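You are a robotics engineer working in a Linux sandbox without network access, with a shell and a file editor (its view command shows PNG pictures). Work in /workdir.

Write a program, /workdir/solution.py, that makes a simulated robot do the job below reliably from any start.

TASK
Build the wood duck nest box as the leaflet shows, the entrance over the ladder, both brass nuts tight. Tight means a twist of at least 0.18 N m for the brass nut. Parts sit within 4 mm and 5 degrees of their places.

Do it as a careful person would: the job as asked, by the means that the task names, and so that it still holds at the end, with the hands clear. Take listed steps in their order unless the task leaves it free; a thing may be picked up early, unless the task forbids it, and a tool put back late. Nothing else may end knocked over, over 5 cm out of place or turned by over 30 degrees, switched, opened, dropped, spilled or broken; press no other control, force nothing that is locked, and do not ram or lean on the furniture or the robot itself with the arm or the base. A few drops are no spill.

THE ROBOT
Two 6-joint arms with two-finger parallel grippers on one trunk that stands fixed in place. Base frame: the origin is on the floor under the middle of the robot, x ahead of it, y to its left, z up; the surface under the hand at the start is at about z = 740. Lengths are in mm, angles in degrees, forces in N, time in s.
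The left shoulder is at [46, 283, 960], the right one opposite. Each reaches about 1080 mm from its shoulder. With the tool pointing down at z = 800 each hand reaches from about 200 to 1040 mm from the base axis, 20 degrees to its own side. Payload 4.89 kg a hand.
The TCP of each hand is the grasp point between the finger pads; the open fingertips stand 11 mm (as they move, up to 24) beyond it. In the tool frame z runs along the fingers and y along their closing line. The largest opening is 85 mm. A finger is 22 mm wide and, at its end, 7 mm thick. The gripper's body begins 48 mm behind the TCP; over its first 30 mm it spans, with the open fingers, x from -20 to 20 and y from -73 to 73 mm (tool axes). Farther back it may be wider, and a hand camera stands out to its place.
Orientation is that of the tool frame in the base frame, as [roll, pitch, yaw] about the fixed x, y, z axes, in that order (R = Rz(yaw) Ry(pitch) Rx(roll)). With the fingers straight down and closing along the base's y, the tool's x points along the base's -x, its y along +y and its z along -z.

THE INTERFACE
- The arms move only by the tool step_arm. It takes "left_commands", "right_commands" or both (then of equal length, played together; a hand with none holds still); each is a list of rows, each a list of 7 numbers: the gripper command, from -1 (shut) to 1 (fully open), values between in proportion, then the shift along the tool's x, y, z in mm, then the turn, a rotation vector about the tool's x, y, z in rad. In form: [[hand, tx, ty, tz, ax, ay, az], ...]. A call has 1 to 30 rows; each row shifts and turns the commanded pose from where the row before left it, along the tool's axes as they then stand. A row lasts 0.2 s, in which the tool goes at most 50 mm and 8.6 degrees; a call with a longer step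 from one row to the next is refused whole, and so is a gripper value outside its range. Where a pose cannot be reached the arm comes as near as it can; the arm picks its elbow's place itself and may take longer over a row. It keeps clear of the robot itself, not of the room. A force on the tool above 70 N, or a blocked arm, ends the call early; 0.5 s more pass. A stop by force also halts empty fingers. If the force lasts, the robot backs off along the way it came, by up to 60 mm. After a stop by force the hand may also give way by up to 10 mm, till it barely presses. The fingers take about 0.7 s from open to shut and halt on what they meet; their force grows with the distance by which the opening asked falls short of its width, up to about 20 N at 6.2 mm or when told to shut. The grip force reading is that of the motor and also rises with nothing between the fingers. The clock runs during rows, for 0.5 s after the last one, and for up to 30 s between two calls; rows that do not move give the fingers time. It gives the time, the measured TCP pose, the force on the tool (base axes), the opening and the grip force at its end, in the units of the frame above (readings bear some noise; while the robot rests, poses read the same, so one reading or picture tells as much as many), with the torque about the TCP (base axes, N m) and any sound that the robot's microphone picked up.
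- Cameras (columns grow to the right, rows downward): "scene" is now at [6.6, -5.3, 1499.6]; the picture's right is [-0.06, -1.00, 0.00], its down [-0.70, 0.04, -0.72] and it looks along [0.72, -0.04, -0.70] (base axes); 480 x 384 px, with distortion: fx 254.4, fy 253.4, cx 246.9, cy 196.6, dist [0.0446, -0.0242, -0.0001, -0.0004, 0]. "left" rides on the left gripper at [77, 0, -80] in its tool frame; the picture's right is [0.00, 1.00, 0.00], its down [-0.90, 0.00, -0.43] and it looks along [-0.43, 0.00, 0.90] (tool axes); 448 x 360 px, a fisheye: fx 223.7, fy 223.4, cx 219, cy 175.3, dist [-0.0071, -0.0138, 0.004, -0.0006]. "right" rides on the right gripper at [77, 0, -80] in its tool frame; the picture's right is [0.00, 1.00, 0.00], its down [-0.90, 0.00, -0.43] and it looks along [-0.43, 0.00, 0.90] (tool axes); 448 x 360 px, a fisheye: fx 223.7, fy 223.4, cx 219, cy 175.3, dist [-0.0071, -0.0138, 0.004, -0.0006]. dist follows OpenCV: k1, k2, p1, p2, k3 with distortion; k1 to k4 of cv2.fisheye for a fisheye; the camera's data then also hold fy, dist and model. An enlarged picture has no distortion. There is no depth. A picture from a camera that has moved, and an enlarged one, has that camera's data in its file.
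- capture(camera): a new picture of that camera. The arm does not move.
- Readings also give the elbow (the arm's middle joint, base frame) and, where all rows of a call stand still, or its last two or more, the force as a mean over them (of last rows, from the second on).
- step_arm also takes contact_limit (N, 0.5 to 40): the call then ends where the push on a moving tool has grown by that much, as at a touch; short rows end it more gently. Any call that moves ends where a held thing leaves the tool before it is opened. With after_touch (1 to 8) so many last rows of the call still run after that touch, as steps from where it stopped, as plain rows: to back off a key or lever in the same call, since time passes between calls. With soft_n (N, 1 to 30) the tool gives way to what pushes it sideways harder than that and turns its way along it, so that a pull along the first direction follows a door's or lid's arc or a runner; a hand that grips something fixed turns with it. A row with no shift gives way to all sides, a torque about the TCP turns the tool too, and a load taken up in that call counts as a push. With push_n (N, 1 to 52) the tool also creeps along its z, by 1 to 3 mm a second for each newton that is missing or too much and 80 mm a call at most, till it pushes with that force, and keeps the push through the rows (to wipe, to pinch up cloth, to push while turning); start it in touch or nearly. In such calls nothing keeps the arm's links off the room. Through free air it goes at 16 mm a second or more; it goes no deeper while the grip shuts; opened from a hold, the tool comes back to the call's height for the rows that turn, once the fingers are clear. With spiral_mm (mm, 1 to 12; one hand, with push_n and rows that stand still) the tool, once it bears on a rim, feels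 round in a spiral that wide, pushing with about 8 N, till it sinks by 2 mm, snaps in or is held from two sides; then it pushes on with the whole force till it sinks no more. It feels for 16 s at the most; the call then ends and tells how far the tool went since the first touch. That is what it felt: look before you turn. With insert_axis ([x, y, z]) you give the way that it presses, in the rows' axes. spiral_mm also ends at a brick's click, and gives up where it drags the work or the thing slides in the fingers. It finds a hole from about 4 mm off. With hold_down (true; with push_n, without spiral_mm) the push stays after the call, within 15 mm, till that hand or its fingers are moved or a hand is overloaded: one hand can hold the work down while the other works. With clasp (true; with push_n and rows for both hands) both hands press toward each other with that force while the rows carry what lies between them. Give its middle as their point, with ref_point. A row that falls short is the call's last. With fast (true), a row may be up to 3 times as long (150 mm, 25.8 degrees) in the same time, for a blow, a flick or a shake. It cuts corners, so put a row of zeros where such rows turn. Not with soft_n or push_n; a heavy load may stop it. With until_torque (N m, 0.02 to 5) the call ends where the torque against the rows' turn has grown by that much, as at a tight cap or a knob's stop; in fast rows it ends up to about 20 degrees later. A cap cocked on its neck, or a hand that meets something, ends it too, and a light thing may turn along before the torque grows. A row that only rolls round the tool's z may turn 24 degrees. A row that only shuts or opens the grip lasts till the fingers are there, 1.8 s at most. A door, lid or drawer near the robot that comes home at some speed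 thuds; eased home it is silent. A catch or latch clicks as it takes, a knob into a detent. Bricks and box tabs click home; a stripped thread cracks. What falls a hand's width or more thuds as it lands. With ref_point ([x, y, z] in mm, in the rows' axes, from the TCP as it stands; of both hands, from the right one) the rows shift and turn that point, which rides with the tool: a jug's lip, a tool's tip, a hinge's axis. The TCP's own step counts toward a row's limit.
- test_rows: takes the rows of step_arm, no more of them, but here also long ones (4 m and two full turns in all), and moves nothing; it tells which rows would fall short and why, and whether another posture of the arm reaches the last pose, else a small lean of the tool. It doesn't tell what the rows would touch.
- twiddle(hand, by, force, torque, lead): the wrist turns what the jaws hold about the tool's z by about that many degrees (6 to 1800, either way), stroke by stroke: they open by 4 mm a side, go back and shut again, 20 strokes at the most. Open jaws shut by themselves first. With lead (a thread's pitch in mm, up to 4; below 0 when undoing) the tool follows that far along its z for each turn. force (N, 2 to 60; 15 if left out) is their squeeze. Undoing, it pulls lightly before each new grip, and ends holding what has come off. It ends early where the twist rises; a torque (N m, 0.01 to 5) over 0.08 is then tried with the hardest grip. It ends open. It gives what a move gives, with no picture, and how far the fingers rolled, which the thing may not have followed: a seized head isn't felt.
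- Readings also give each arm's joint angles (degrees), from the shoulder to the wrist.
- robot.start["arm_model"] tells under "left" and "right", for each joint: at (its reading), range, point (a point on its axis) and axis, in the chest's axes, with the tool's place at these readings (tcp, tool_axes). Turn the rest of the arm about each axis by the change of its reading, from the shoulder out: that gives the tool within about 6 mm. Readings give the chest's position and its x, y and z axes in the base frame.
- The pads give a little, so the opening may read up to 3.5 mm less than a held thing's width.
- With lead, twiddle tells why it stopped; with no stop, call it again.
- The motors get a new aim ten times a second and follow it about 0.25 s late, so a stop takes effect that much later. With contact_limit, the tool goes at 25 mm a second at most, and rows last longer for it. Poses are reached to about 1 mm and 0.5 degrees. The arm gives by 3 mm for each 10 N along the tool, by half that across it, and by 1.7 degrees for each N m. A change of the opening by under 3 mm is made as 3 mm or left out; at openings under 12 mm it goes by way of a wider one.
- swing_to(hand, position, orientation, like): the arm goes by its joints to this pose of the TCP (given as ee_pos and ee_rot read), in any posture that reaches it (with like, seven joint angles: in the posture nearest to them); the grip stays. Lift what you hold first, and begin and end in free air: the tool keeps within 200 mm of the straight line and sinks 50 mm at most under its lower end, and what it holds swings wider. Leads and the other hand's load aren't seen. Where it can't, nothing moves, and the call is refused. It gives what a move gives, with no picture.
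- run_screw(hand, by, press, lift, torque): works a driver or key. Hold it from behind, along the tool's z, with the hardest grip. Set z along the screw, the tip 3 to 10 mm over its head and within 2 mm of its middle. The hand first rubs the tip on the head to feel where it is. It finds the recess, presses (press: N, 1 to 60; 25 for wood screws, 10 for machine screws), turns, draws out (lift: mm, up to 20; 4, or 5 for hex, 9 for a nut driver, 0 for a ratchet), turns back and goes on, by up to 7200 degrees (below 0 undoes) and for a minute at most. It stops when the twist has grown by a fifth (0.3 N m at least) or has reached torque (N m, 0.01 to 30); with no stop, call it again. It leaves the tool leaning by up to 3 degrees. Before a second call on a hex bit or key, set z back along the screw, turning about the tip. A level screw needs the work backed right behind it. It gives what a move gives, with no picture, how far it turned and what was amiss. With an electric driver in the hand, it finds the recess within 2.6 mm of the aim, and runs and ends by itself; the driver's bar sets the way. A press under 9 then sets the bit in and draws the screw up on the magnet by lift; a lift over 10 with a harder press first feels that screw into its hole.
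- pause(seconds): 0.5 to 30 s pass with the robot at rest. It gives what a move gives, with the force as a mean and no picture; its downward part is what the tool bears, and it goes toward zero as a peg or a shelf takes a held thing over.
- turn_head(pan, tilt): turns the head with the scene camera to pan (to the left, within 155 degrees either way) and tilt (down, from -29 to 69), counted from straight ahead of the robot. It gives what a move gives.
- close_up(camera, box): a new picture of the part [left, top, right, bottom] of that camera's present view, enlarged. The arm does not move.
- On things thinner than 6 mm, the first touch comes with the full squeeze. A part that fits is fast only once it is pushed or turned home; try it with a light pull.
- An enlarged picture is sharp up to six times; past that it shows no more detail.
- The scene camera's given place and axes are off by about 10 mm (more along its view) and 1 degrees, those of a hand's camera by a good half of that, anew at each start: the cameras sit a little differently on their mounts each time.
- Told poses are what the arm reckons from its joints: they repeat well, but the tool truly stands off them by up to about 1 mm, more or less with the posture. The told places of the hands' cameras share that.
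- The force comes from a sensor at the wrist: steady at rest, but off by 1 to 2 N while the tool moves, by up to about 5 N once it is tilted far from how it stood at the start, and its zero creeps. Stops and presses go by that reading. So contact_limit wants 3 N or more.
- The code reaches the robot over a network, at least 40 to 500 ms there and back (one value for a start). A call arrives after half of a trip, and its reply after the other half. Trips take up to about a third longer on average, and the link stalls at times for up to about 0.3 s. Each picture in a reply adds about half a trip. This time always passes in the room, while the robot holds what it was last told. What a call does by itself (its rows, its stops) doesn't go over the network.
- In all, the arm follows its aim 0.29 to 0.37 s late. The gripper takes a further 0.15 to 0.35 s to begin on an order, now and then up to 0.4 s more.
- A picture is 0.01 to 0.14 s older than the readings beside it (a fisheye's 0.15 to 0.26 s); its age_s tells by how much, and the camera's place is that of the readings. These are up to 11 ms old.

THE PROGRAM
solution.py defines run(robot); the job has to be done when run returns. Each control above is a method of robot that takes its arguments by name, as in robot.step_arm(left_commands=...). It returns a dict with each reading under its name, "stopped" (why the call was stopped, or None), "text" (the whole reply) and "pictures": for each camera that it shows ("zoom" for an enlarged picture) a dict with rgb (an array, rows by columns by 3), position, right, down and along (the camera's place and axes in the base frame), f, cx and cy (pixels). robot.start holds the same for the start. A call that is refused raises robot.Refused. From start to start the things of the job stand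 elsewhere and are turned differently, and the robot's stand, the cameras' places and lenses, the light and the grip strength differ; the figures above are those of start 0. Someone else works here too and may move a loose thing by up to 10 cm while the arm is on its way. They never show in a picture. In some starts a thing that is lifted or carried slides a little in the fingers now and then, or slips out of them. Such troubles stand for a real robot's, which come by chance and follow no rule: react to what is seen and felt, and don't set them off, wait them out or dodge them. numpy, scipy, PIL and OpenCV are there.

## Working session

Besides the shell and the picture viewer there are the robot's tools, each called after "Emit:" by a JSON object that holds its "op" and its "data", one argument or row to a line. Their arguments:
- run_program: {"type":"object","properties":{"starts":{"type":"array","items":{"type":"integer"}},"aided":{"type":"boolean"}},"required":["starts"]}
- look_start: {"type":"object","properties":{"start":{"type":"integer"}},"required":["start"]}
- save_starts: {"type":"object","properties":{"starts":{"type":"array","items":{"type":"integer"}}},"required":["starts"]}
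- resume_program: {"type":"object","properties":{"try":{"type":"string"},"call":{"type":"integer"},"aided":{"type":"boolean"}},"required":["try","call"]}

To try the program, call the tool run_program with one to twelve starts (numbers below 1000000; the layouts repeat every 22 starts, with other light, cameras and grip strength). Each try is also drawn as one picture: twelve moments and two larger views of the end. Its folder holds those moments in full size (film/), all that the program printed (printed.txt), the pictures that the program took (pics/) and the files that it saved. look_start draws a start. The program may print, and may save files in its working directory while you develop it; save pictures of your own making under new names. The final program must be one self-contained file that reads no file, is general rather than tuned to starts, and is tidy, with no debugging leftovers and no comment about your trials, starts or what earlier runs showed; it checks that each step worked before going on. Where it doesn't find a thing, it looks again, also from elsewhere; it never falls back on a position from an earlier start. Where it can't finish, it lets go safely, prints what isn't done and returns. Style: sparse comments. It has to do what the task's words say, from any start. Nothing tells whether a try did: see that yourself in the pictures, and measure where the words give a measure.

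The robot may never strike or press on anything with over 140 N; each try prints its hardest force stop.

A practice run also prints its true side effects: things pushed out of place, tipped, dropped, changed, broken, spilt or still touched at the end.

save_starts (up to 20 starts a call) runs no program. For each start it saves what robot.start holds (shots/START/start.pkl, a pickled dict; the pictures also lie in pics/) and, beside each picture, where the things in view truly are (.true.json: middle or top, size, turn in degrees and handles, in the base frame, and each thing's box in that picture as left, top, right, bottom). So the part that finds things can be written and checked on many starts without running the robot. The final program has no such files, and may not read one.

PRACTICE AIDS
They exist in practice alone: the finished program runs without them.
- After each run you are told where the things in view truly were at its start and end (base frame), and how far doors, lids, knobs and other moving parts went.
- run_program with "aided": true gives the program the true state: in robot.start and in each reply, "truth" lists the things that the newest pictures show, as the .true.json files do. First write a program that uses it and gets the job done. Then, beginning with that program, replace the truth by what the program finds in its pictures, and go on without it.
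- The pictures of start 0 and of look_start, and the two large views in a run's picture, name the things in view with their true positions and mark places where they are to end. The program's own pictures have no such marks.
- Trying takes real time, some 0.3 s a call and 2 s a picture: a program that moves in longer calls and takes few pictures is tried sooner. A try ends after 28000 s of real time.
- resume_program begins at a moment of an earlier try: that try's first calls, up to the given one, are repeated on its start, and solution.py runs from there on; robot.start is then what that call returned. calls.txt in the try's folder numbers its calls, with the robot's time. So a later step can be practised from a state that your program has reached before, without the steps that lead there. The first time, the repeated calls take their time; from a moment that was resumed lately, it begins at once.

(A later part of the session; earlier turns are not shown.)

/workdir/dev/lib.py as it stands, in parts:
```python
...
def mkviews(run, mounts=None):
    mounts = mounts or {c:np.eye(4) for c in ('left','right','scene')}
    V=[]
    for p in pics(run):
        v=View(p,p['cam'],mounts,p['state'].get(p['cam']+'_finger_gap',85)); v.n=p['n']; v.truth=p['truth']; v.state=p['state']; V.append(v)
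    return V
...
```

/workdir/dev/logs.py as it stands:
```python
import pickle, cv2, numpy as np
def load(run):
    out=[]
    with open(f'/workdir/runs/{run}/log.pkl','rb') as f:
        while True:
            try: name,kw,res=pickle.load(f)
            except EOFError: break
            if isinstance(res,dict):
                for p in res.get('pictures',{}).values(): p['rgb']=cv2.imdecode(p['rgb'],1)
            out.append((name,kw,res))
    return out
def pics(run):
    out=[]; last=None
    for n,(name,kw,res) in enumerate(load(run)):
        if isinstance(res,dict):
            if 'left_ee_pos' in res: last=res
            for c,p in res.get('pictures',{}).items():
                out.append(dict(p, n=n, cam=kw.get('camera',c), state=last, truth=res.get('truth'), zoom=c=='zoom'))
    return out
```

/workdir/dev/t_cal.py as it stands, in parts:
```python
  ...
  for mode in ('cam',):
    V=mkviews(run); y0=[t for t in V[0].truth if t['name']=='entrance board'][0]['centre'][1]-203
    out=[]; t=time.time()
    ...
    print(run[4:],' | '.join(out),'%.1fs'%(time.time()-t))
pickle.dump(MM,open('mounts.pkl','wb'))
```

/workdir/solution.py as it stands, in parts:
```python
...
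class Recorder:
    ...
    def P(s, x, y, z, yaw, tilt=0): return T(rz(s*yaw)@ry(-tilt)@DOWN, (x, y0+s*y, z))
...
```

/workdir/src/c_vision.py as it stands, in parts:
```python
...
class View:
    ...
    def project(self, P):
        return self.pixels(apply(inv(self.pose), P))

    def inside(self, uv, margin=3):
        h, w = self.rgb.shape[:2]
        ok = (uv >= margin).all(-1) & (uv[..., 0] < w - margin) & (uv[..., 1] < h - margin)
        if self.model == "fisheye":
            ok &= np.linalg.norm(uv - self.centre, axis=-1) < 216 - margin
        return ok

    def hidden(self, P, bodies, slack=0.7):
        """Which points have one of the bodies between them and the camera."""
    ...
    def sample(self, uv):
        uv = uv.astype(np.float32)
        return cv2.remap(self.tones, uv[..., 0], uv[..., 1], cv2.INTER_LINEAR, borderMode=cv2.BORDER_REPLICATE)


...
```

View /workdir/dev/v/a.png

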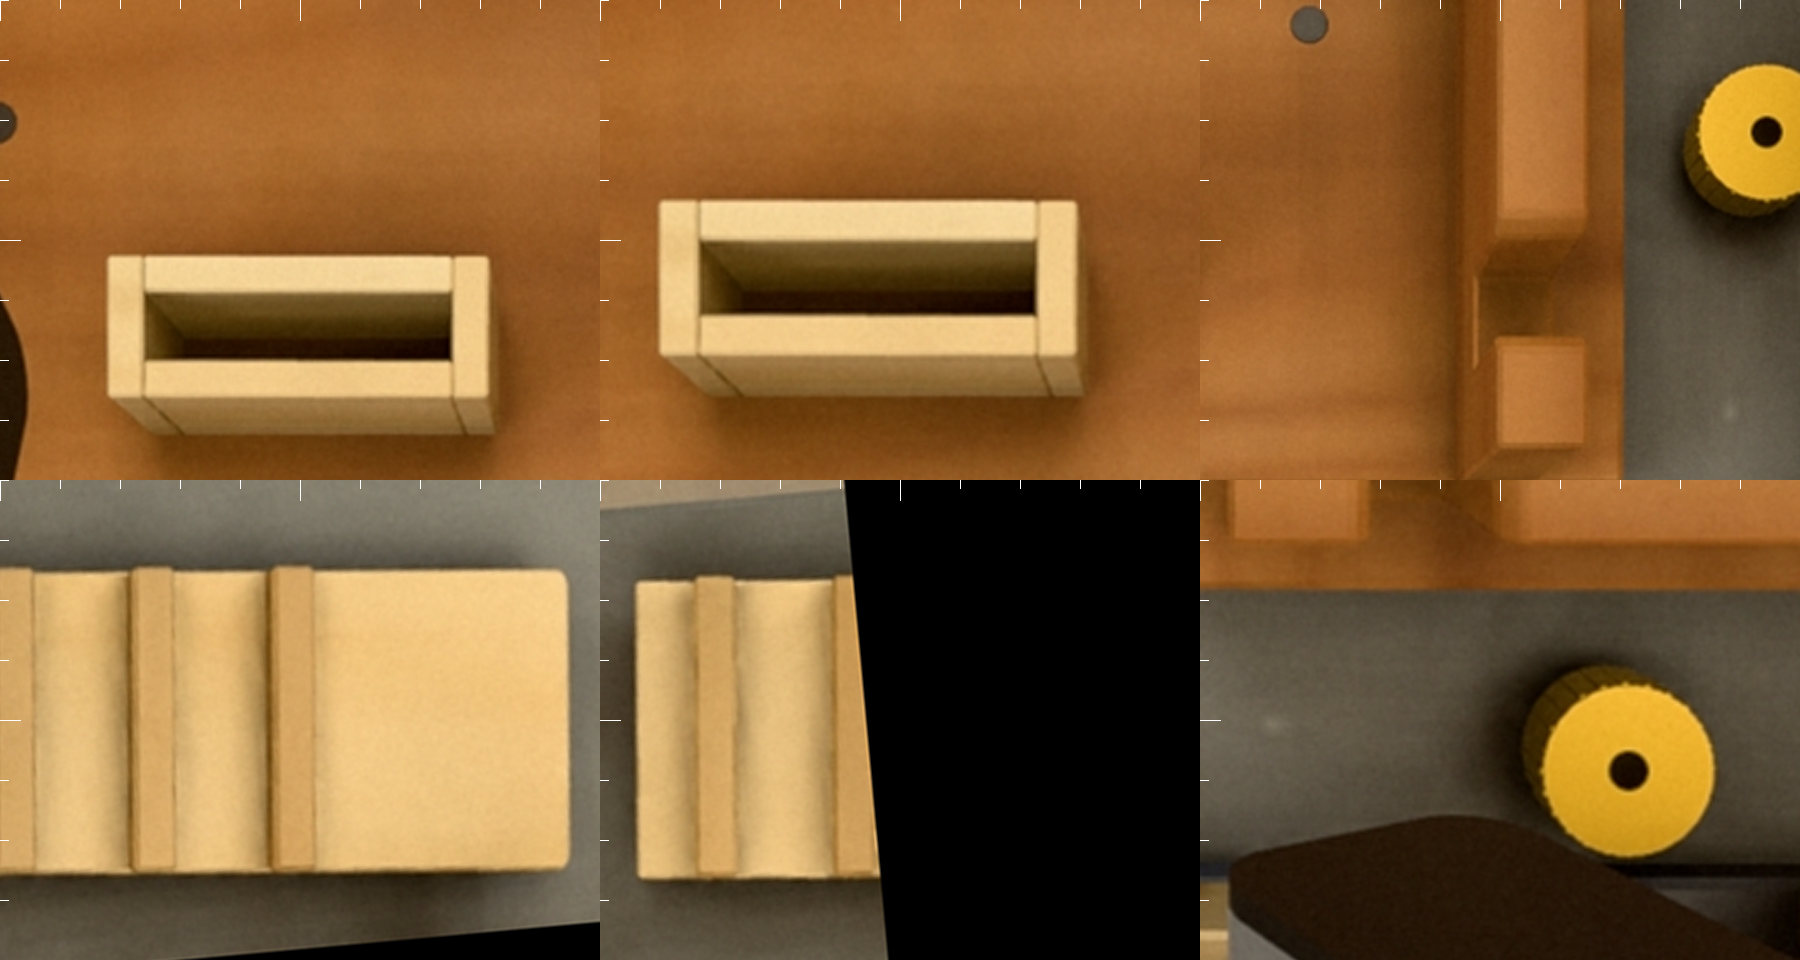

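```bash
cd /workdir/dev; python3 - <<'E'
from lib import *
MM=pickle.load(open('mounts.pkl','rb'))
img=np.zeros((700,700*2,3),np.uint8)
for run in MM:
    V=mkviews(run,MM[run]); y0=[t for t in V[0].truth if t['name']=='entrance board'][0]['centre'][1]-203
    for v in V[3:]:
        if v.model=='pinhole': continue
        X,Y=np.meshgrid(np.arange(600,1200,4.),y0+np.arange(-620,620,4.)); P=np.stack([X,Y,X*0+750],-1)
        uv=v.project(P); ok=v.inside(uv)&~v.hidden(P.reshape(-1,3),[]).reshape(X.shape)
        t=v.sample(uv)[ok]; c=cv2.remap(v.rgb,uv[...,0].astype('f4'),uv[...,1].astype('f4'),1)[ok]
        f=np.c_[t[:,0]-t[:,1],t[:,1]-t[:,2],t[:,1]]
        H,a,b=np.histogram2d(f[:,0],f[:,1],bins=50,range=[[-.5,.5]]*2); H=cv2.GaussianBlur(H,(0,0),1); i,j=np.unravel_index(H.argmax(),H.shape)
        near=np.hypot(f[:,0]-a[i]-.01,f[:,1]-b[j]-.01)<.06; ref=np.median(f[near],0); f-=ref
        if v.n==V[3].n or v.camera=='scene': print(run[9:],v.camera,ref,end='; ')
        x=np.clip((f[:,0]+.4)*550,0,699).astype(int); y=np.clip(699-(f[:,1]+.3)*450,0,699).astype(int); img[y,x]=c[:,::-1]
        x=np.clip((f[:,2]+1.2)*300,0,699).astype(int); img[y,700+x]=c[:,::-1]
for k in np.arange(-.4,.9,.2): cv2.putText(img,'%.1f'%k,(int((k+.4)*550),695),0,.4,(255,255,255))
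for k in np.arange(-.2,1.3,.2): cv2.putText(img,'%.1f'%k,(0,int(699-(k+.3)*450)),0,.4,(255,255,255))
for k in np.arange(-1.2,1.2,.2): cv2.putText(img,'%.1f'%k,(700+int((k+1.2)*300),695),0,.4,(255,255,255))
cv2.imwrite('v/a.png',img)
E
```

```text
0 left [0.05 0.1  4.99]; 0 scene [0.09 0.11 4.9 ]; 2 left [0.1  0.13 5.09]; 2 scene [0.25 0.22 4.97]; 4 left [0.06 0.08 5.19]; 4 scene [0.04 0.07 5.16]; 1 left [0.11 0.11 4.82]; 1 scene [0.04 0.09 4.9 ]; 5 left [0.06 0.1  5.04]; 5 scene [0.07 0.12 5.16]; 7 left [0.06 0.06 5.02]; 7 scene [0.02 0.05 5.11]; 9 left [0.06 0.1  5.18]; 9 scene [0.06 0.12 5.19]; 10 left [0.01 0.04 4.91]; 10 scene [0.01 0.03 4.92]; 12 left [0.11 0.14 4.9 ]; 12 scene [0.06 0.09 5.  ]; 13 left [0.08 0.1  4.85]; 13 scene [0.07 0.11 4.93]; 14 left [-0.01 -0.    4.88]; 14 scene [0.03 0.01 5.03]; 15 left [0.04 0.07 4.88]; 15 scene [0.06 0.07 4.94]; 16 left [0.03 0.11 5.13]; 16 scene [0.02 0.08 5.21]; 17 left [0.08 0.14 4.95]; 17 scene [0.07 0.14 5.08]; 18 right [0.06 0.09 5.18]; 18 scene [0.09 0.11 5.19]; 
```

View /workdir/dev/v/a.png

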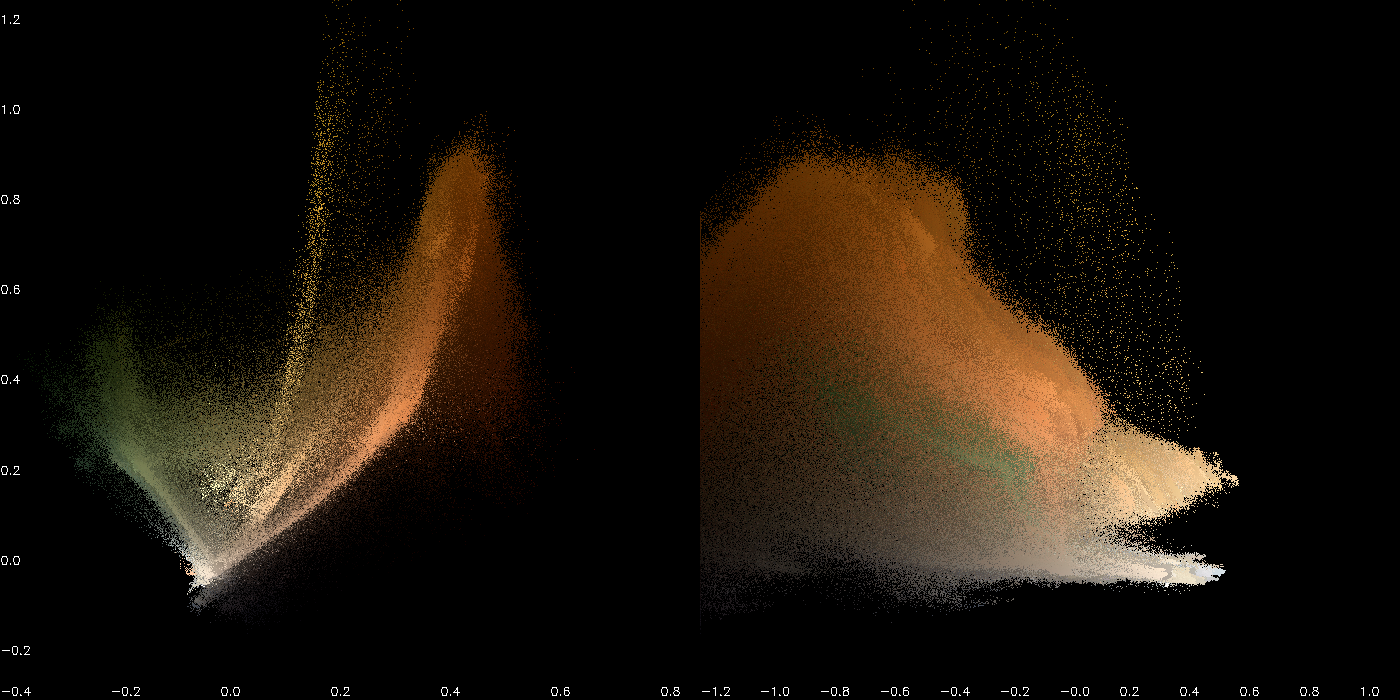

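```bash
cd /workdir; ls; ls src dev runs; wc -l src/*.py dev/*.py; cat src/a_geometry.py src/b_shapes.py
```

```text
dev
pics
runs
shots
solution.py
src
start0
dev:
base.py
lib.py
logs.py
mont.py
mounts.pkl
rec.py
t_cal.py
v

runs:
002_start0
003_start0
004_start0
005_start0
006_start0
006_start2
006_start4
007_start1
007_start10
007_start12
007_start13
007_start14
007_start15
007_start16
007_start17
007_start18
007_start5
007_start7
007_start9

src:
a_geometry.py
b_shapes.py
c_vision.py
   81 src/a_geometry.py
   86 src/b_shapes.py
  227 src/c_vision.py
   70 dev/base.py
   28 dev/lib.py
   19 dev/logs.py
   12 dev/mont.py
   17 dev/rec.py
   19 dev/t_cal.py
  559 total
"""Builds the wood duck nest box: ladder, twelve walls, two top boards, roof, batten and nuts."""
import functools
import itertools
import math

import cv2
import numpy as np
from scipy.optimize import least_squares
from scipy.spatial.transform import Rotation

cv2.setNumThreads(1)

HANDS = ("left", "right")
SIDE = {"left": 1, "right": -1}
TABLE = 740.0
UP = np.array([0.0, 0.0, 1.0])


class Failed(Exception):
    """A step did not work."""


# ---------------------------------------------------------------- frames

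def frame(R=None, p=(0, 0, 0)):
    M = np.eye(4)
    if R is not None:
        M[:3, :3] = R
    M[:3, 3] = p
    return M


def shift(x=0.0, y=0.0, z=0.0):
    return frame(None, (x, y, z))


def rot(axis, degrees):
    return frame(Rotation.from_euler(axis, degrees, degrees=True).as_matrix())


def flat(x, y, z, yaw):
    return shift(x, y, z) @ rot("z", yaw)


def inv(M):
    return frame(M[:3, :3].T, -M[:3, :3].T @ M[:3, 3])


def apply(M, P):
    return np.asarray(P, float) @ M[:3, :3].T + M[:3, 3]


def unit(v):
    v = np.asarray(v, float)
    return v / np.maximum(np.linalg.norm(v, axis=-1, keepdims=True), 1e-9)


def twist(v):
    return frame(Rotation.from_rotvec(np.radians(v[3:])).as_matrix(), v[:3])


def untwist(M):
    return np.r_[M[:3, 3], np.degrees(Rotation.from_matrix(M[:3, :3]).as_rotvec())]


def apart(A, B):
    v = untwist(inv(A) @ B)
    return float(np.linalg.norm(v[:3])), float(np.linalg.norm(v[3:]))


def yaw_of(M):
    return math.degrees(math.atan2(M[1, 0], M[0, 0]))


def wrap(angle, period=360.0):
    return (angle + period / 2) % period - period / 2


DOWN = frame(np.diag([-1.0, 1.0, -1.0]))
CAMERA = shift(77, 0, -80) @ rot("y", -25.48) @ rot("z", 90)


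# ---------------------------------------------------------------- shapes of the kit

LENGTH, THICK, HEIGHT = 250.0, 15.0, 110.0
WALL = 97.5
NOTCH, CHAMFER = 9.0, 3.0
PLATE = 19.0
PITCH, RACK_BASE = 44.0, 9.0


class Shape:
    """Edges to look for in pictures, and boxes that hide things and can be run into."""

    def __init__(self, edges=(), boxes=()):
        self.edges = np.array(edges, float).reshape(-1, 2, 3)
        self.boxes = np.array(boxes, float).reshape(-1, 2, 3)

    def __add__(self, other):
        return Shape(np.r_[self.edges, other.edges], np.r_[self.boxes, other.boxes])

    def at(self, M):
        return Shape(apply(M, self.edges), np.sort(apply(M, self.boxes), axis=1))


def loop(points):
    return [(points[i - 1], points[i]) for i in range(len(points))]


def rectangle(x, y, z):
    return Shape(loop([(-x, -y, z), (x, -y, z), (x, y, z), (-x, y, z)]))


def ellipse(x, y, z, rx, ry=None, n=16):
    t = np.arange(n) * 2 * np.pi / n
    grow = 2 / (1 + math.cos(np.pi / n))
    return Shape(loop(np.c_[x + grow * rx * np.cos(t), y + grow * (ry or rx) * np.sin(t), np.full(n, z)]))


def solid(x, y, z0, z1):
    return Shape(boxes=[((-x, -y, z0), (x, y, z1))])


def block(x, y, z0, z1):
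    posts = [((a, b, z0), (a, b, z1)) for a in (-x, x) for b in (-y, y)]
    return rectangle(x, y, z0) + rectangle(x, y, z1) + Shape(posts) + solid(x, y, z0, z1)


def board(height, below, above):
    end, t, deep = LENGTH / 2, THICK / 2, HEIGHT / 4
    a, b = WALL - NOTCH, WALL + NOTCH

    def rim(z, inward, notched):
        if not notched:
            return [(end, z)]
        c, d = z + inward * CHAMFER, z + inward * deep
        return [(a - CHAMFER, z), (a, c), (a, d), (b, d), (b, c), (b + CHAMFER, z), (end, z)]

    half = rim(0, 1, below) + rim(height, -1, above)[::-1]
    outline = half + [(-x, z) for x, z in half[::-1]]
    edges = [e for y in (-t, t) for e in loop([(x, y, z) for x, z in outline])]
    edges += [((x, -t, z), (x, t, z)) for x, z in outline if abs(x) in (a, b, end)]
    boxes = [((-a, -t, 0), (a, t, height)), ((b, -t, 0), (end, t, height)), ((-end, -t, 0), (-b, t, height)),
             ((-end, -t, deep * below), (end, t, height - deep * above))]
    return Shape(edges, boxes)


def gripper_shape(gap):
    g, tip = gap / 2, fingertip(gap)
    finger = [((-12.5, g - 1, tip - 40), (12.5, g + 9, tip + 1.5)), ((-15, g, tip - 50), (15, g + 16, tip - 14)),
              ((-21, g, tip - 64), (21, g + 33, tip - 33)), ((-22, 0, -100), (22, max(g + 33, 63), tip - 52))]
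    finger = Shape(boxes=finger)
    return finger + finger.at(rot("z", 180)) + solid(39, 39, -140, -66)


def fingertip(gap):
    return math.sqrt(57.5 ** 2 - (gap / 2 - 5.7) ** 2) - 33


WALL_BOARD = board(HEIGHT, True, True)
TOP_BOARD = board(HEIGHT / 2, True, False)


class Body:
    def __init__(self, name, shape, pose):
        self.name, self.shape, self.pose = name, shape, pose
```

```bash
cd /workdir; cat src/c_vision.py; cat dev/base.py dev/rec.py dev/logs.py dev/lib.py dev/mont.py dev/t_cal.py
```

```text
# ---------------------------------------------------------------- pictures and model fitting

class View:
    """A picture with its camera; mounts holds each camera's estimated mounting error."""

    def __init__(self, picture, camera, mounts, gap=85.0):
        self.camera, self.mounts, self.rgb = camera, mounts, picture["rgb"]
        self.model = picture.get("model", "pinhole")
        self.dist = picture.get("dist")
        self.focal = np.array([picture["f"], picture.get("fy", picture["f"])])
        self.centre = np.array([picture["cx"], picture["cy"]])
        axes = np.array([picture["right"], picture["down"], picture["along"]]).T
        self.told = frame(Rotation.from_matrix(axes).as_matrix(), picture["position"])
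        self.tool = self.told @ inv(CAMERA)
        self.own = [] if camera == "scene" else [Body("gripper", gripper_shape(gap), self.tool)]

    @property
    def pose(self):
        return self.told @ self.mounts[self.camera]

    def pixels(self, P):
        k = self.dist
        if self.model == "fisheye":
            r = np.maximum(np.hypot(P[..., 0], P[..., 1]), 1e-6)
            t = np.arctan2(r, P[..., 2])
            u = t * t
            scale = t * (1 + u * (k[0] + u * (k[1] + u * (k[2] + u * k[3])))) / r
            return self.centre + self.focal * P[..., :2] * np.where(t < 1.4, scale, 1e3)[..., None]
        xy = P[..., :2] / np.maximum(P[..., 2:], 1e-3)
        if self.model == "radial":
            u = np.minimum((xy ** 2).sum(-1, keepdims=True), 2.0)
            x, y = xy[..., :1], xy[..., 1:]
            xy = xy * (1 + u * (k[0] + u * (k[1] + u * k[4]))) + np.concatenate(
                [2 * k[2] * x * y + k[3] * (u + 2 * x * x), k[2] * (u + 2 * y * y) + 2 * k[3] * x * y], -1)
        return self.centre + self.focal * xy

    def project(self, P):
        return self.pixels(apply(inv(self.pose), P))

    def inside(self, uv, margin=3):
        h, w = self.rgb.shape[:2]
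        ok = (uv >= margin).all(-1) & (uv[..., 0] < w - margin) & (uv[..., 1] < h - margin)
        if self.model == "fisheye":
            ok &= np.linalg.norm(uv - self.centre, axis=-1) < 216 - margin
        return ok

    def hidden(self, P, bodies, slack=0.7):
        """Which points have one of the bodies between them and the camera."""
        out = np.zeros(len(P), bool)
        for body in list(bodies) + self.own:
            back = inv(body.pose)
            start = apply(back, P)
            ray = apply(back, self.pose[:3, 3]) - start
            ray = 1 / np.where(np.abs(ray) < 1e-6, 1e-6, ray)
            for low, high in body.shape.boxes:
                a, b = (low + slack - start) * ray, (high - slack - start) * ray
                enter, leave = np.minimum(a, b).max(1), np.maximum(a, b).min(1)
                out |= (enter < leave) & (leave > 0) & (enter < 1)
        return out

    def tones(self):
        return cv2.GaussianBlur(np.log(self.rgb.astype(np.float32) + 25), (0, 0), 0.7)

    def sample(self, uv):
        uv = uv.astype(np.float32)
        return cv2.remap(self.tones, uv[..., 0], uv[..., 1], cv2.INTER_LINEAR, borderMode=cv2.BORDER_REPLICATE)


def edge_points(view, body, others, spacing=6.0):
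    """Points on the body's edges that the view should show, with the edges' directions (body axes)."""
    edges = body.shape.edges
    size = np.linalg.norm(edges[:, 1] - edges[:, 0], axis=1)
    fine = np.maximum(1, np.round(size / 1.2)).astype(int)
    which = np.repeat(np.arange(len(edges)), fine)
    part = (np.arange(len(which)) - np.repeat(np.cumsum(fine) - fine, fine) + 0.5) / fine[which]
    step = (edges[:, 1] - edges[:, 0])[which]
    P = edges[which, 0] + part[:, None] * step
    uv = view.project(apply(body.pose, P))
    run = np.linalg.norm(view.project(apply(body.pose, P + step / fine[which, None])) - uv, axis=1)
    run = np.where(view.inside(uv, 5), np.minimum(run, spacing), 0)
    clear = (np.minimum(part, 1 - part) * size[which] > 1.2) | (size[which] < 6.5)
    keep = (np.diff(np.floor(np.cumsum(run) / spacing), prepend=0) > 0) & clear
    P, step = P[keep], step[keep]
    seen = ~view.hidden(apply(body.pose, P), [body] + [b for b in others if b is not body])
    return P[seen], unit(step[seen])


def edge_geometry(view, pose, P, D):
    """Pixels, image normals and the gradient of the offset along the normal (camera axes)."""
    M = inv(view.pose) @ pose
    Q = apply(M, P)
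    uv = view.pixels(Q)
    J = np.stack([(view.pixels(Q + 0.1 * e) - uv) * 10 for e in np.eye(3)], -1)
    along = unit(np.einsum("nij,nj->ni", J, D @ M[:3, :3].T))
    normal = np.c_[-along[:, 1], along[:, 0]]
    return M, Q, uv, normal, np.einsum("ni,nij->nj", normal, J)


def edge_search(view, uv, normal, reach):
    """Offset (pixels) and strength of the likeliest colour step along each normal."""
    n = int(min(reach.max(), 45)) + 2
    s = np.arange(-n, n + 1.0)
    line = uv[:, None] + s[:, None] * normal[:, None]
    along = np.c_[normal[:, 1], -normal[:, 0]][:, None]
    tones = sum(view.sample(line + k * along) for k in (-2, 0, 2)) / 3
    slope = np.linalg.norm(tones[:, 2:] - tones[:, :-2], axis=2)
    left, mid, right = slope[:, :-2], slope[:, 1:-1], slope[:, 2:]
    s = s[2:-2]
    worth = np.sqrt(np.minimum(mid, 0.5)) * np.exp(-(s / reach[:, None]) ** 2)
    worth *= (mid >= left) & (mid > right) & (np.abs(s) <= reach[:, None])
    rows, best = np.arange(len(uv)), worth.argmax(1)
    left, mid, right = left[rows, best], mid[rows, best], right[rows, best]
    offset = s[best] + np.clip(0.5 * (right - left) / np.maximum(2 * mid - left - right, 1e-6), -0.5, 0.5)
    return offset, np.where(worth[rows, best] > 0, mid, 0)


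def fit(views, loose, others=(), reach=6.0, cameras=None):
    """Moves bodies (and camera mounts) till their edges lie on those in the views.

    loose maps each body, cameras each camera, to its six prior spreads (mm, degrees; own axes).
    Returns for each body the share of its edge points that were found, and their number.
    """
    cameras = cameras or {}
    keys = list(loose) + list(cameras)
    spread = np.concatenate([np.maximum({**loose, **cameras}[k], 1e-4) for k in keys])
    mounts = views[0].mounts
    first = {k: k.pose for k in loose} | {k: mounts[k] for k in cameras}
    everything = list(loose) + [b for b in others if b not in loose]
    moved = np.zeros(len(spread))
    reaches = [reach * 0.6 ** k for k in range(9) if reach * 0.6 ** k > 1.2] + [1.0, 1.0]
    for turn, span in enumerate(reaches):
        if turn in (0, len(reaches) - 2):
            points = [(v, b, *edge_points(v, b, everything)) for v in views for b in loose]
            points = [p for p in points if len(p[2])]
        matches = []
        for view, body, P, D in points:
            _, _, uv, normal, slope = edge_geometry(view, body.pose, P, D)
            window = np.maximum(span * np.linalg.norm(slope, axis=1), 2.5)
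            offset, strength = edge_search(view, uv, normal, window)
            matches.append((uv + offset[:, None] * normal, np.clip((strength - 0.03) / 0.12, 0, 1), window))
        for softness in (0.5, 0.35, 0.25):
            H, b = np.diag(spread ** -2.0), -moved / spread ** 2
            found = {body: [0, 0] for body in loose}
            for (view, body, P, D), (target, trust, window) in zip(points, matches):
                M, Q, uv, normal, slope = edge_geometry(view, body.pose, P, D)
                error = ((target - uv) * normal).sum(1)
                weight = trust / (1 + (error / (softness * window)) ** 2) ** 2 / (0.6 * window) ** 2
                own = slope @ M[:3, :3]
                J = np.zeros((len(P), len(spread)))
                k = 6 * keys.index(body)
                J[:, k:k + 6] = np.c_[own, np.radians(np.cross(P, own))]
                if view.camera in cameras:
                    k = 6 * keys.index(view.camera)
                    J[:, k:k + 6] = -np.c_[slope, np.radians(np.cross(Q, slope))]
                H += J.T @ (J * weight[:, None])
                b += J.T @ (weight * error)
                close = np.abs(error) < np.maximum(1.2, 0.6 * np.linalg.norm(slope, axis=1))
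                found[body][0] += int((close & (trust > 0.25)).sum())
                found[body][1] += len(P)
            moved += np.linalg.solve(H, b)
            for k, key in enumerate(keys):
                pose = first[key] @ twist(moved[6 * k:6 * k + 6])
                if key in loose:
                    key.pose = pose
                else:
                    mounts[key] = pose
    return {body: (hits / max(count, 1), count) for body, (hits, count) in found.items()}


def steps(extent, step):
    n = int(extent / step + 0.5)
    return np.arange(-n, n + 1) * step


def sweep(view, body, others=(), **ranges):
    """Moves the body to the best of a grid of poses (x, y, z, roll, pitch, yaw; own axes)."""
    P, D = edge_points(view, body, others)
    if len(P) < 8:
        return 0.0
    P, D = P[::len(P) // 300 + 1], D[::len(P) // 300 + 1]
    x, y, z, roll, pitch, yaw = (ranges.get(k, [0.0]) for k in ("x", "y", "z", "roll", "pitch", "yaw"))
    moves = np.array(list(itertools.product(x, y, z)), float)
    grain = max([np.diff(v)[0] for v in (x, y, z) if len(v) > 1], default=1.0)
    slope = edge_geometry(view, body.pose, P, D)[4]
    blur = max(0.8, 0.45 * grain * np.median(np.linalg.norm(slope, axis=1)))
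    gx, gy = (cv2.Sobel(view.tones, cv2.CV_32F, k, 1 - k, scale=0.25) for k in (1, 0))
    tensor = np.stack([(gx * gx).sum(2), (gx * gy).sum(2), (gy * gy).sum(2)], -1)
    size = np.sqrt(tensor[..., 0] + tensor[..., 2]) + 1e-6
    tensor = cv2.GaussianBlur(tensor * (np.clip((size - 0.04) / 0.25, 0, 1) / size ** 2)[..., None], (0, 0), blur)
    best, start = -1.0, body.pose
    for turn in itertools.product(roll, pitch, yaw):
        turned = twist(np.r_[0, 0, 0, turn])
        n = edge_geometry(view, start @ turned, P, D)[3]
        form = np.c_[n[:, 0] ** 2, 2 * n[:, 0] * n[:, 1], n[:, 1] ** 2] * 1.3 - (0.3, 0, 0.3)
        for chunk in np.array_split(moves, len(moves) // 400 + 1):
            uv = view.project(apply(start, apply(turned, P) + chunk[:, None])).astype(np.float32)
            score = (cv2.remap(tensor, uv[..., 0], uv[..., 1], cv2.INTER_LINEAR) * form).sum(2).mean(1)
            if score.max() > best:
                best, body.pose = score.max(), start @ shift(*chunk[score.argmax()]) @ turned
    return float(best)


def calibrate(views, body, spread):
    """Finds the body in each view of one camera, and from the differences the camera's mount."""
    camera, mounts, start = views[0].camera, views[0].mounts, body.pose
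    seen = []
    for view in views:
        body.pose = start
        sweep(view, body, x=steps(24, 3), y=steps(21, 3), z=steps(7, 7))
        sweep(view, body, x=steps(3, 1.5), y=steps(3, 1.5), z=steps(6, 3), yaw=steps(1.6, 0.8))
        if fit([view], {body: [5, 5, 5, 1, 1, 1]}, reach=3.5)[body][0] > 0.7:
            seen.append((view, inv(view.pose) @ body.pose))
    if len(seen) < min(2, len(views)):
        raise Failed(f"the {camera} camera does not show the {body.name} clearly")
    mount_spread = [10, 10, 12, 1, 1, 1] if camera == "scene" else [4, 4, 5, 0.5, 0.5, 0.5]
    prior = np.maximum(np.r_[spread, mount_spread], 1e-3)

    def misfit(v):
        errors = [untwist(inv(start @ twist(v[:6])) @ view.told @ twist(v[6:]) @ local) for view, local in seen]
        return np.r_[(np.array(errors) / [1, 1, 1, 0.4, 0.4, 0.2]).ravel(), v / prior]

    v = least_squares(misfit, np.zeros(12), x_scale=prior).x
    body.pose, mounts[camera] = start @ twist(v[:6]), twist(v[6:])
    return [view for view, _ in seen], mount_spread

import math, time, pickle, json
import numpy as np
import cv2
from scipy.spatial.transform import Rotation as Rot

def T(R=None, p=(0, 0, 0)):
    M = np.eye(4)
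    if R is not None: M[:3, :3] = R
    M[:3, 3] = p
    return M
def rx(a): return Rot.from_euler('x', a, degrees=True).as_matrix()
def ry(a): return Rot.from_euler('y', a, degrees=True).as_matrix()
def rz(a): return Rot.from_euler('z', a, degrees=True).as_matrix()
def inv(M): return T(M[:3, :3].T, -M[:3, :3].T @ M[:3, 3])
def unit(v): v = np.asarray(v, float); return v / np.linalg.norm(v)
DOWN = np.diag([-1., 1, -1])
def pose_of(r, h): return T(Rot.from_euler('xyz', r[h + '_ee_rot'], degrees=True).as_matrix(), r[h + '_ee_pos'])
def rpy(M): return [float(a) for a in Rot.from_matrix(M[:3, :3]).as_euler('xyz', degrees=True)]
CAM = T(np.array([[0, 1, 0], [-.9027, 0, -.4302], [-.4302, 0, .9027]]).T, (77, 0, -80))
CAM[:3,:3]=Rot.from_matrix(CAM[:3,:3]).as_matrix()
def look_pose(eye, target, right):
    z = unit(np.array(target, float) - eye); x = np.array(right, float); x = unit(x - z * (x @ z))
    return T(np.array([x, np.cross(z, x), z]).T, eye) @ inv(CAM)
def swing(robot, h, M, like=None):
    kw = {} if like is None else {'like': like}
    return robot.swing_to(hand=h, position=[float(v) for v in M[:3, 3]], orientation=rpy(M), **kw)
def fish(pic, P):
    c = np.array([pic['right'], pic['down'], pic['along']]) @ (np.atleast_2d(P) - pic['position']).T
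    r = np.hypot(c[0], c[1]); th = np.arctan2(r, c[2]); k = pic['dist']
    d = th * (1 + k[0]*th**2 + k[1]*th**4 + k[2]*th**6 + k[3]*th**8)
    return np.stack([pic['cx'] + pic['f'] * d * c[0] / r, pic['cy'] + pic['fy'] * d * c[1] / r], 1)

class Kin:
    def __init__(self, model, chest):
        self.q0 = np.array(model['at']); self.range = np.array(model['range'])
        self.pt = np.array(model['point']) + chest; self.ax = np.array(model['axis'])
        self.M0 = T(Rot.from_matrix(np.array(model['tool_axes']).T).as_matrix(), np.array(model['tcp']) + chest)
    def fk(self, q):
        M = np.eye(4)
        for a, p, d in zip(self.ax, self.pt, np.radians(np.array(q) - self.q0)):
            R = Rot.from_rotvec(a * d).as_matrix(); M = M @ T(R, p - R @ p)
        return M @ self.M0

def ik(h, M, flip=False):
    s = 1 if h == 'left' else -1
    m = np.array([1, s, 1]); z = M[:3, 2] * m; x = M[:3, 0] * m
    W = M[:3, 3] * m - 242 * z - (60, 420, 960)
    d = math.hypot(W[0], W[1])
    if d < 140: return None
    a = math.atan2(W[1], W[0]) + math.asin(134 / d)
    u = np.array([math.cos(a), math.sin(a), 0]); n = np.array([-u[1], u[0], 0])
    e = np.cross(z, n); ne = np.linalg.norm(e)
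    if ne < 1e-6: return None
    e = e / ne * (-1 if flip else 1)
    q6 = math.degrees(math.atan2(ne * (-1 if flip else 1), -z @ n))
    P = W - 100 * e; r, hh = P @ u, P[2]; L = math.hypot(r, hh)
    if L >= 817 or L < 60: return None
    q4 = math.acos((L * L - 425 ** 2 - 392 ** 2) / (2 * 425 * 392))
    q2 = math.atan2(r, hh) - math.atan2(392 * math.sin(q4), 425 + 392 * math.cos(q4))
    q5 = (math.degrees(q2 + q4 - math.atan2(e @ u, e[2])) + 90 + 76.5) % 360 - 76.5
    q7 = math.degrees(math.atan2(np.cross(-e, x) @ -z, -e @ x))
    return np.array([-math.degrees(a), math.degrees(q2), 0, math.degrees(q4), q5, q6, q7])

def grip_cmd(gap): return float(np.clip(gap / 42.5 - 1, -1, 1))
def rows_to(A, B, g, step=30., turn=7.):
    D = inv(A) @ B; w = Rot.from_matrix(D[:3, :3]).as_rotvec()
    n = max(1, math.ceil(max(np.linalg.norm(D[:3, 3]) / step, math.degrees(np.linalg.norm(w)) / turn)))
    return [[g, *map(float, Rot.from_rotvec(w * k / n).as_matrix().T @ D[:3, 3] / n), *map(float, w / n)] for k in range(n)]
def show(tag, r, h):
    print(tag, 't', r['clock'], r[h+'_ee_pos'], r[h+'_ee_rot'], 'F', r[h+'_wrist_force'], 'M', r[h+'_wrist_torque'], 'gap', r[h+'_finger_gap'], r[h+'_grasp_force'], 'stop', r['stopped'], list(r.get('pictures', {})), 'real %.1f' % (time.time() % 10000))

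class Recorder:
    def __init__(self, robot):
        import pickle
        self._r, self.Refused, self.start = robot, robot.Refused, robot.start
        self._f = open('log.pkl', 'wb'); self._p = pickle; self.n = 0
        self._put('start', {}, robot.start)
    def _put(self, name, kw, res):
        out = dict(res) if isinstance(res, dict) else res
        if isinstance(out, dict) and 'pictures' in out:
            out['pictures'] = {c: {**p, 'rgb': cv2.imencode('.png', np.ascontiguousarray(p['rgb']))[1]} for c, p in out['pictures'].items()}
        self._p.dump((name, kw, out), self._f); self._f.flush()
    def __getattr__(self, name):
        def call(**kw):
            res = getattr(self._r, name)(**kw); self.n += 1
            self._put(name, kw, res); return res
        return call
import pickle, cv2, numpy as np
def load(run):
    out=[]
    with open(f'/workdir/runs/{run}/log.pkl','rb') as f:
        while True:
            try: name,kw,res=pickle.load(f)
            except EOFError: break
            if isinstance(res,dict):
                for p in res.get('pictures',{}).values(): p['rgb']=cv2.imdecode(p['rgb'],1)
            out.append((name,kw,res))
    return out
def pics(run):
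    out=[]; last=None
    for n,(name,kw,res) in enumerate(load(run)):
        if isinstance(res,dict):
            if 'left_ee_pos' in res: last=res
            for c,p in res.get('pictures',{}).items():
                out.append(dict(p, n=n, cam=kw.get('camera',c), state=last, truth=res.get('truth'), zoom=c=='zoom'))
    return out
import sys, glob, pickle, time, json
sys.path.insert(0,'/workdir/dev')
from logs import *; from mont import mont
for _f in sorted(glob.glob('/workdir/src/[a-y]_*.py')): exec(compile(open(_f).read(),_f,'exec'))
np.set_printoptions(precision=2,suppress=True,linewidth=170)
def mkviews(run, mounts=None):
    mounts = mounts or {c:np.eye(4) for c in ('left','right','scene')}
    V=[]
    for p in pics(run):
        v=View(p,p['cam'],mounts,p['state'].get(p['cam']+'_finger_gap',85)); v.n=p['n']; v.truth=p['truth']; v.state=p['state']; V.append(v)
    return V
def overlay(v, bodies, others=(), k=2):
    im=cv2.resize(v.rgb[...,::-1].copy(),None,fx=k,fy=k,interpolation=cv2.INTER_CUBIC)
    for b in bodies:
        P,D=edge_points(v,b,list(bodies)+list(others))
        if not len(P): continue
        _,_,uv,nrm,sl=edge_geometry(v,b.pose,P,D)
        off,st=edge_search(v,uv,nrm,np.full(len(P),3.))
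        for p,o,s in zip(uv,off,st):
            cv2.circle(im,tuple(np.round(((p+.5)*k-.5)*8).astype(int)),9,(0,255,0) if abs(o)<1.2 and s>.06 else (255,0,255),-1,cv2.LINE_AA,3)
    return im
def rectify(v, M, W, H, s):
    a,b=np.meshgrid(np.arange(-W*s,W*s)/s,np.arange(-H*s,H*s)/s)
    uv=v.project(apply(M,np.stack([a,-b,a*0],-1))).astype('f4')
    o=cv2.remap(v.rgb[...,::-1].copy(),uv[...,0],uv[...,1],cv2.INTER_CUBIC)
    for k in range(-W//10*10,W+1,10): cv2.line(o,(int((k+W)*s),0),(int((k+W)*s),8 if k%50 else 20),(255,255,255))
    for k in range(-H//10*10,H+1,10): cv2.line(o,(0,int((k+H)*s)),(8 if k%50 else 20,int((k+H)*s)),(255,255,255))
    return o
import sys, cv2, numpy as np
def mont(files, out, cols=3, scale=1.0):
    ims=[cv2.imread(f) if isinstance(f,str) else f for f in files]
    ims=[cv2.resize(i,None,fx=scale,fy=scale,interpolation=cv2.INTER_CUBIC) if scale!=1 else i for i in ims]
    h=max(i.shape[0] for i in ims); w=max(i.shape[1] for i in ims)
    rows=(len(ims)+cols-1)//cols
    M=np.zeros((rows*h,cols*w,3),np.uint8)
    for k,i in enumerate(ims):
        M[k//cols*h:k//cols*h+i.shape[0],k%cols*w:k%cols*w+i.shape[1]]=i
    cv2.imwrite(out,M)
if __name__=='__main__':
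    mont(sys.argv[4:],sys.argv[1],int(sys.argv[2]),float(sys.argv[3]))
from lib import *
def rack(side):
    s=Shape()
    for k in range(7): s=s+(WALL_BOARD if k<6 else TOP_BOARD).at(shift(0,side*k*PITCH,RACK_BASE))
    return s
MM={}
for run in ['006_start0','006_start2','006_start4']+[f'007_start{s}' for s in (1,5,7,9,10,12,13,14,15,16,17,18)]:
  for mode in ('cam',):
    V=mkviews(run); y0=[t for t in V[0].truth if t['name']=='entrance board'][0]['centre'][1]-203
    out=[]; t=time.time()
    for h in HANDS:
        true=shift(740,y0+SIDE[h]*203,740); R=Body('rack',rack(SIDE[h]),true@shift(3,3,0))
        W=[v for v in V[3:] if v.camera==h and v.model=='pinhole'][-3:]
        W,sp=calibrate(W,R,[10,10,.01,.01,.01,1])
        q=fit(W,{R:[10,10,.01,.01,.01,1]},reach=2.5,cameras={h:sp})
        out.append(f"{len(W)} {untwist(inv(true)@R.pose)[[0,1,5]]} {untwist(V[0].mounts[h])} {q[R][0]:.2f}")
    MM[run]=V[0].mounts
    print(run[4:],' | '.join(out),'%.1fs'%(time.time()-t))
pickle.dump(MM,open('mounts.pkl','wb'))
```

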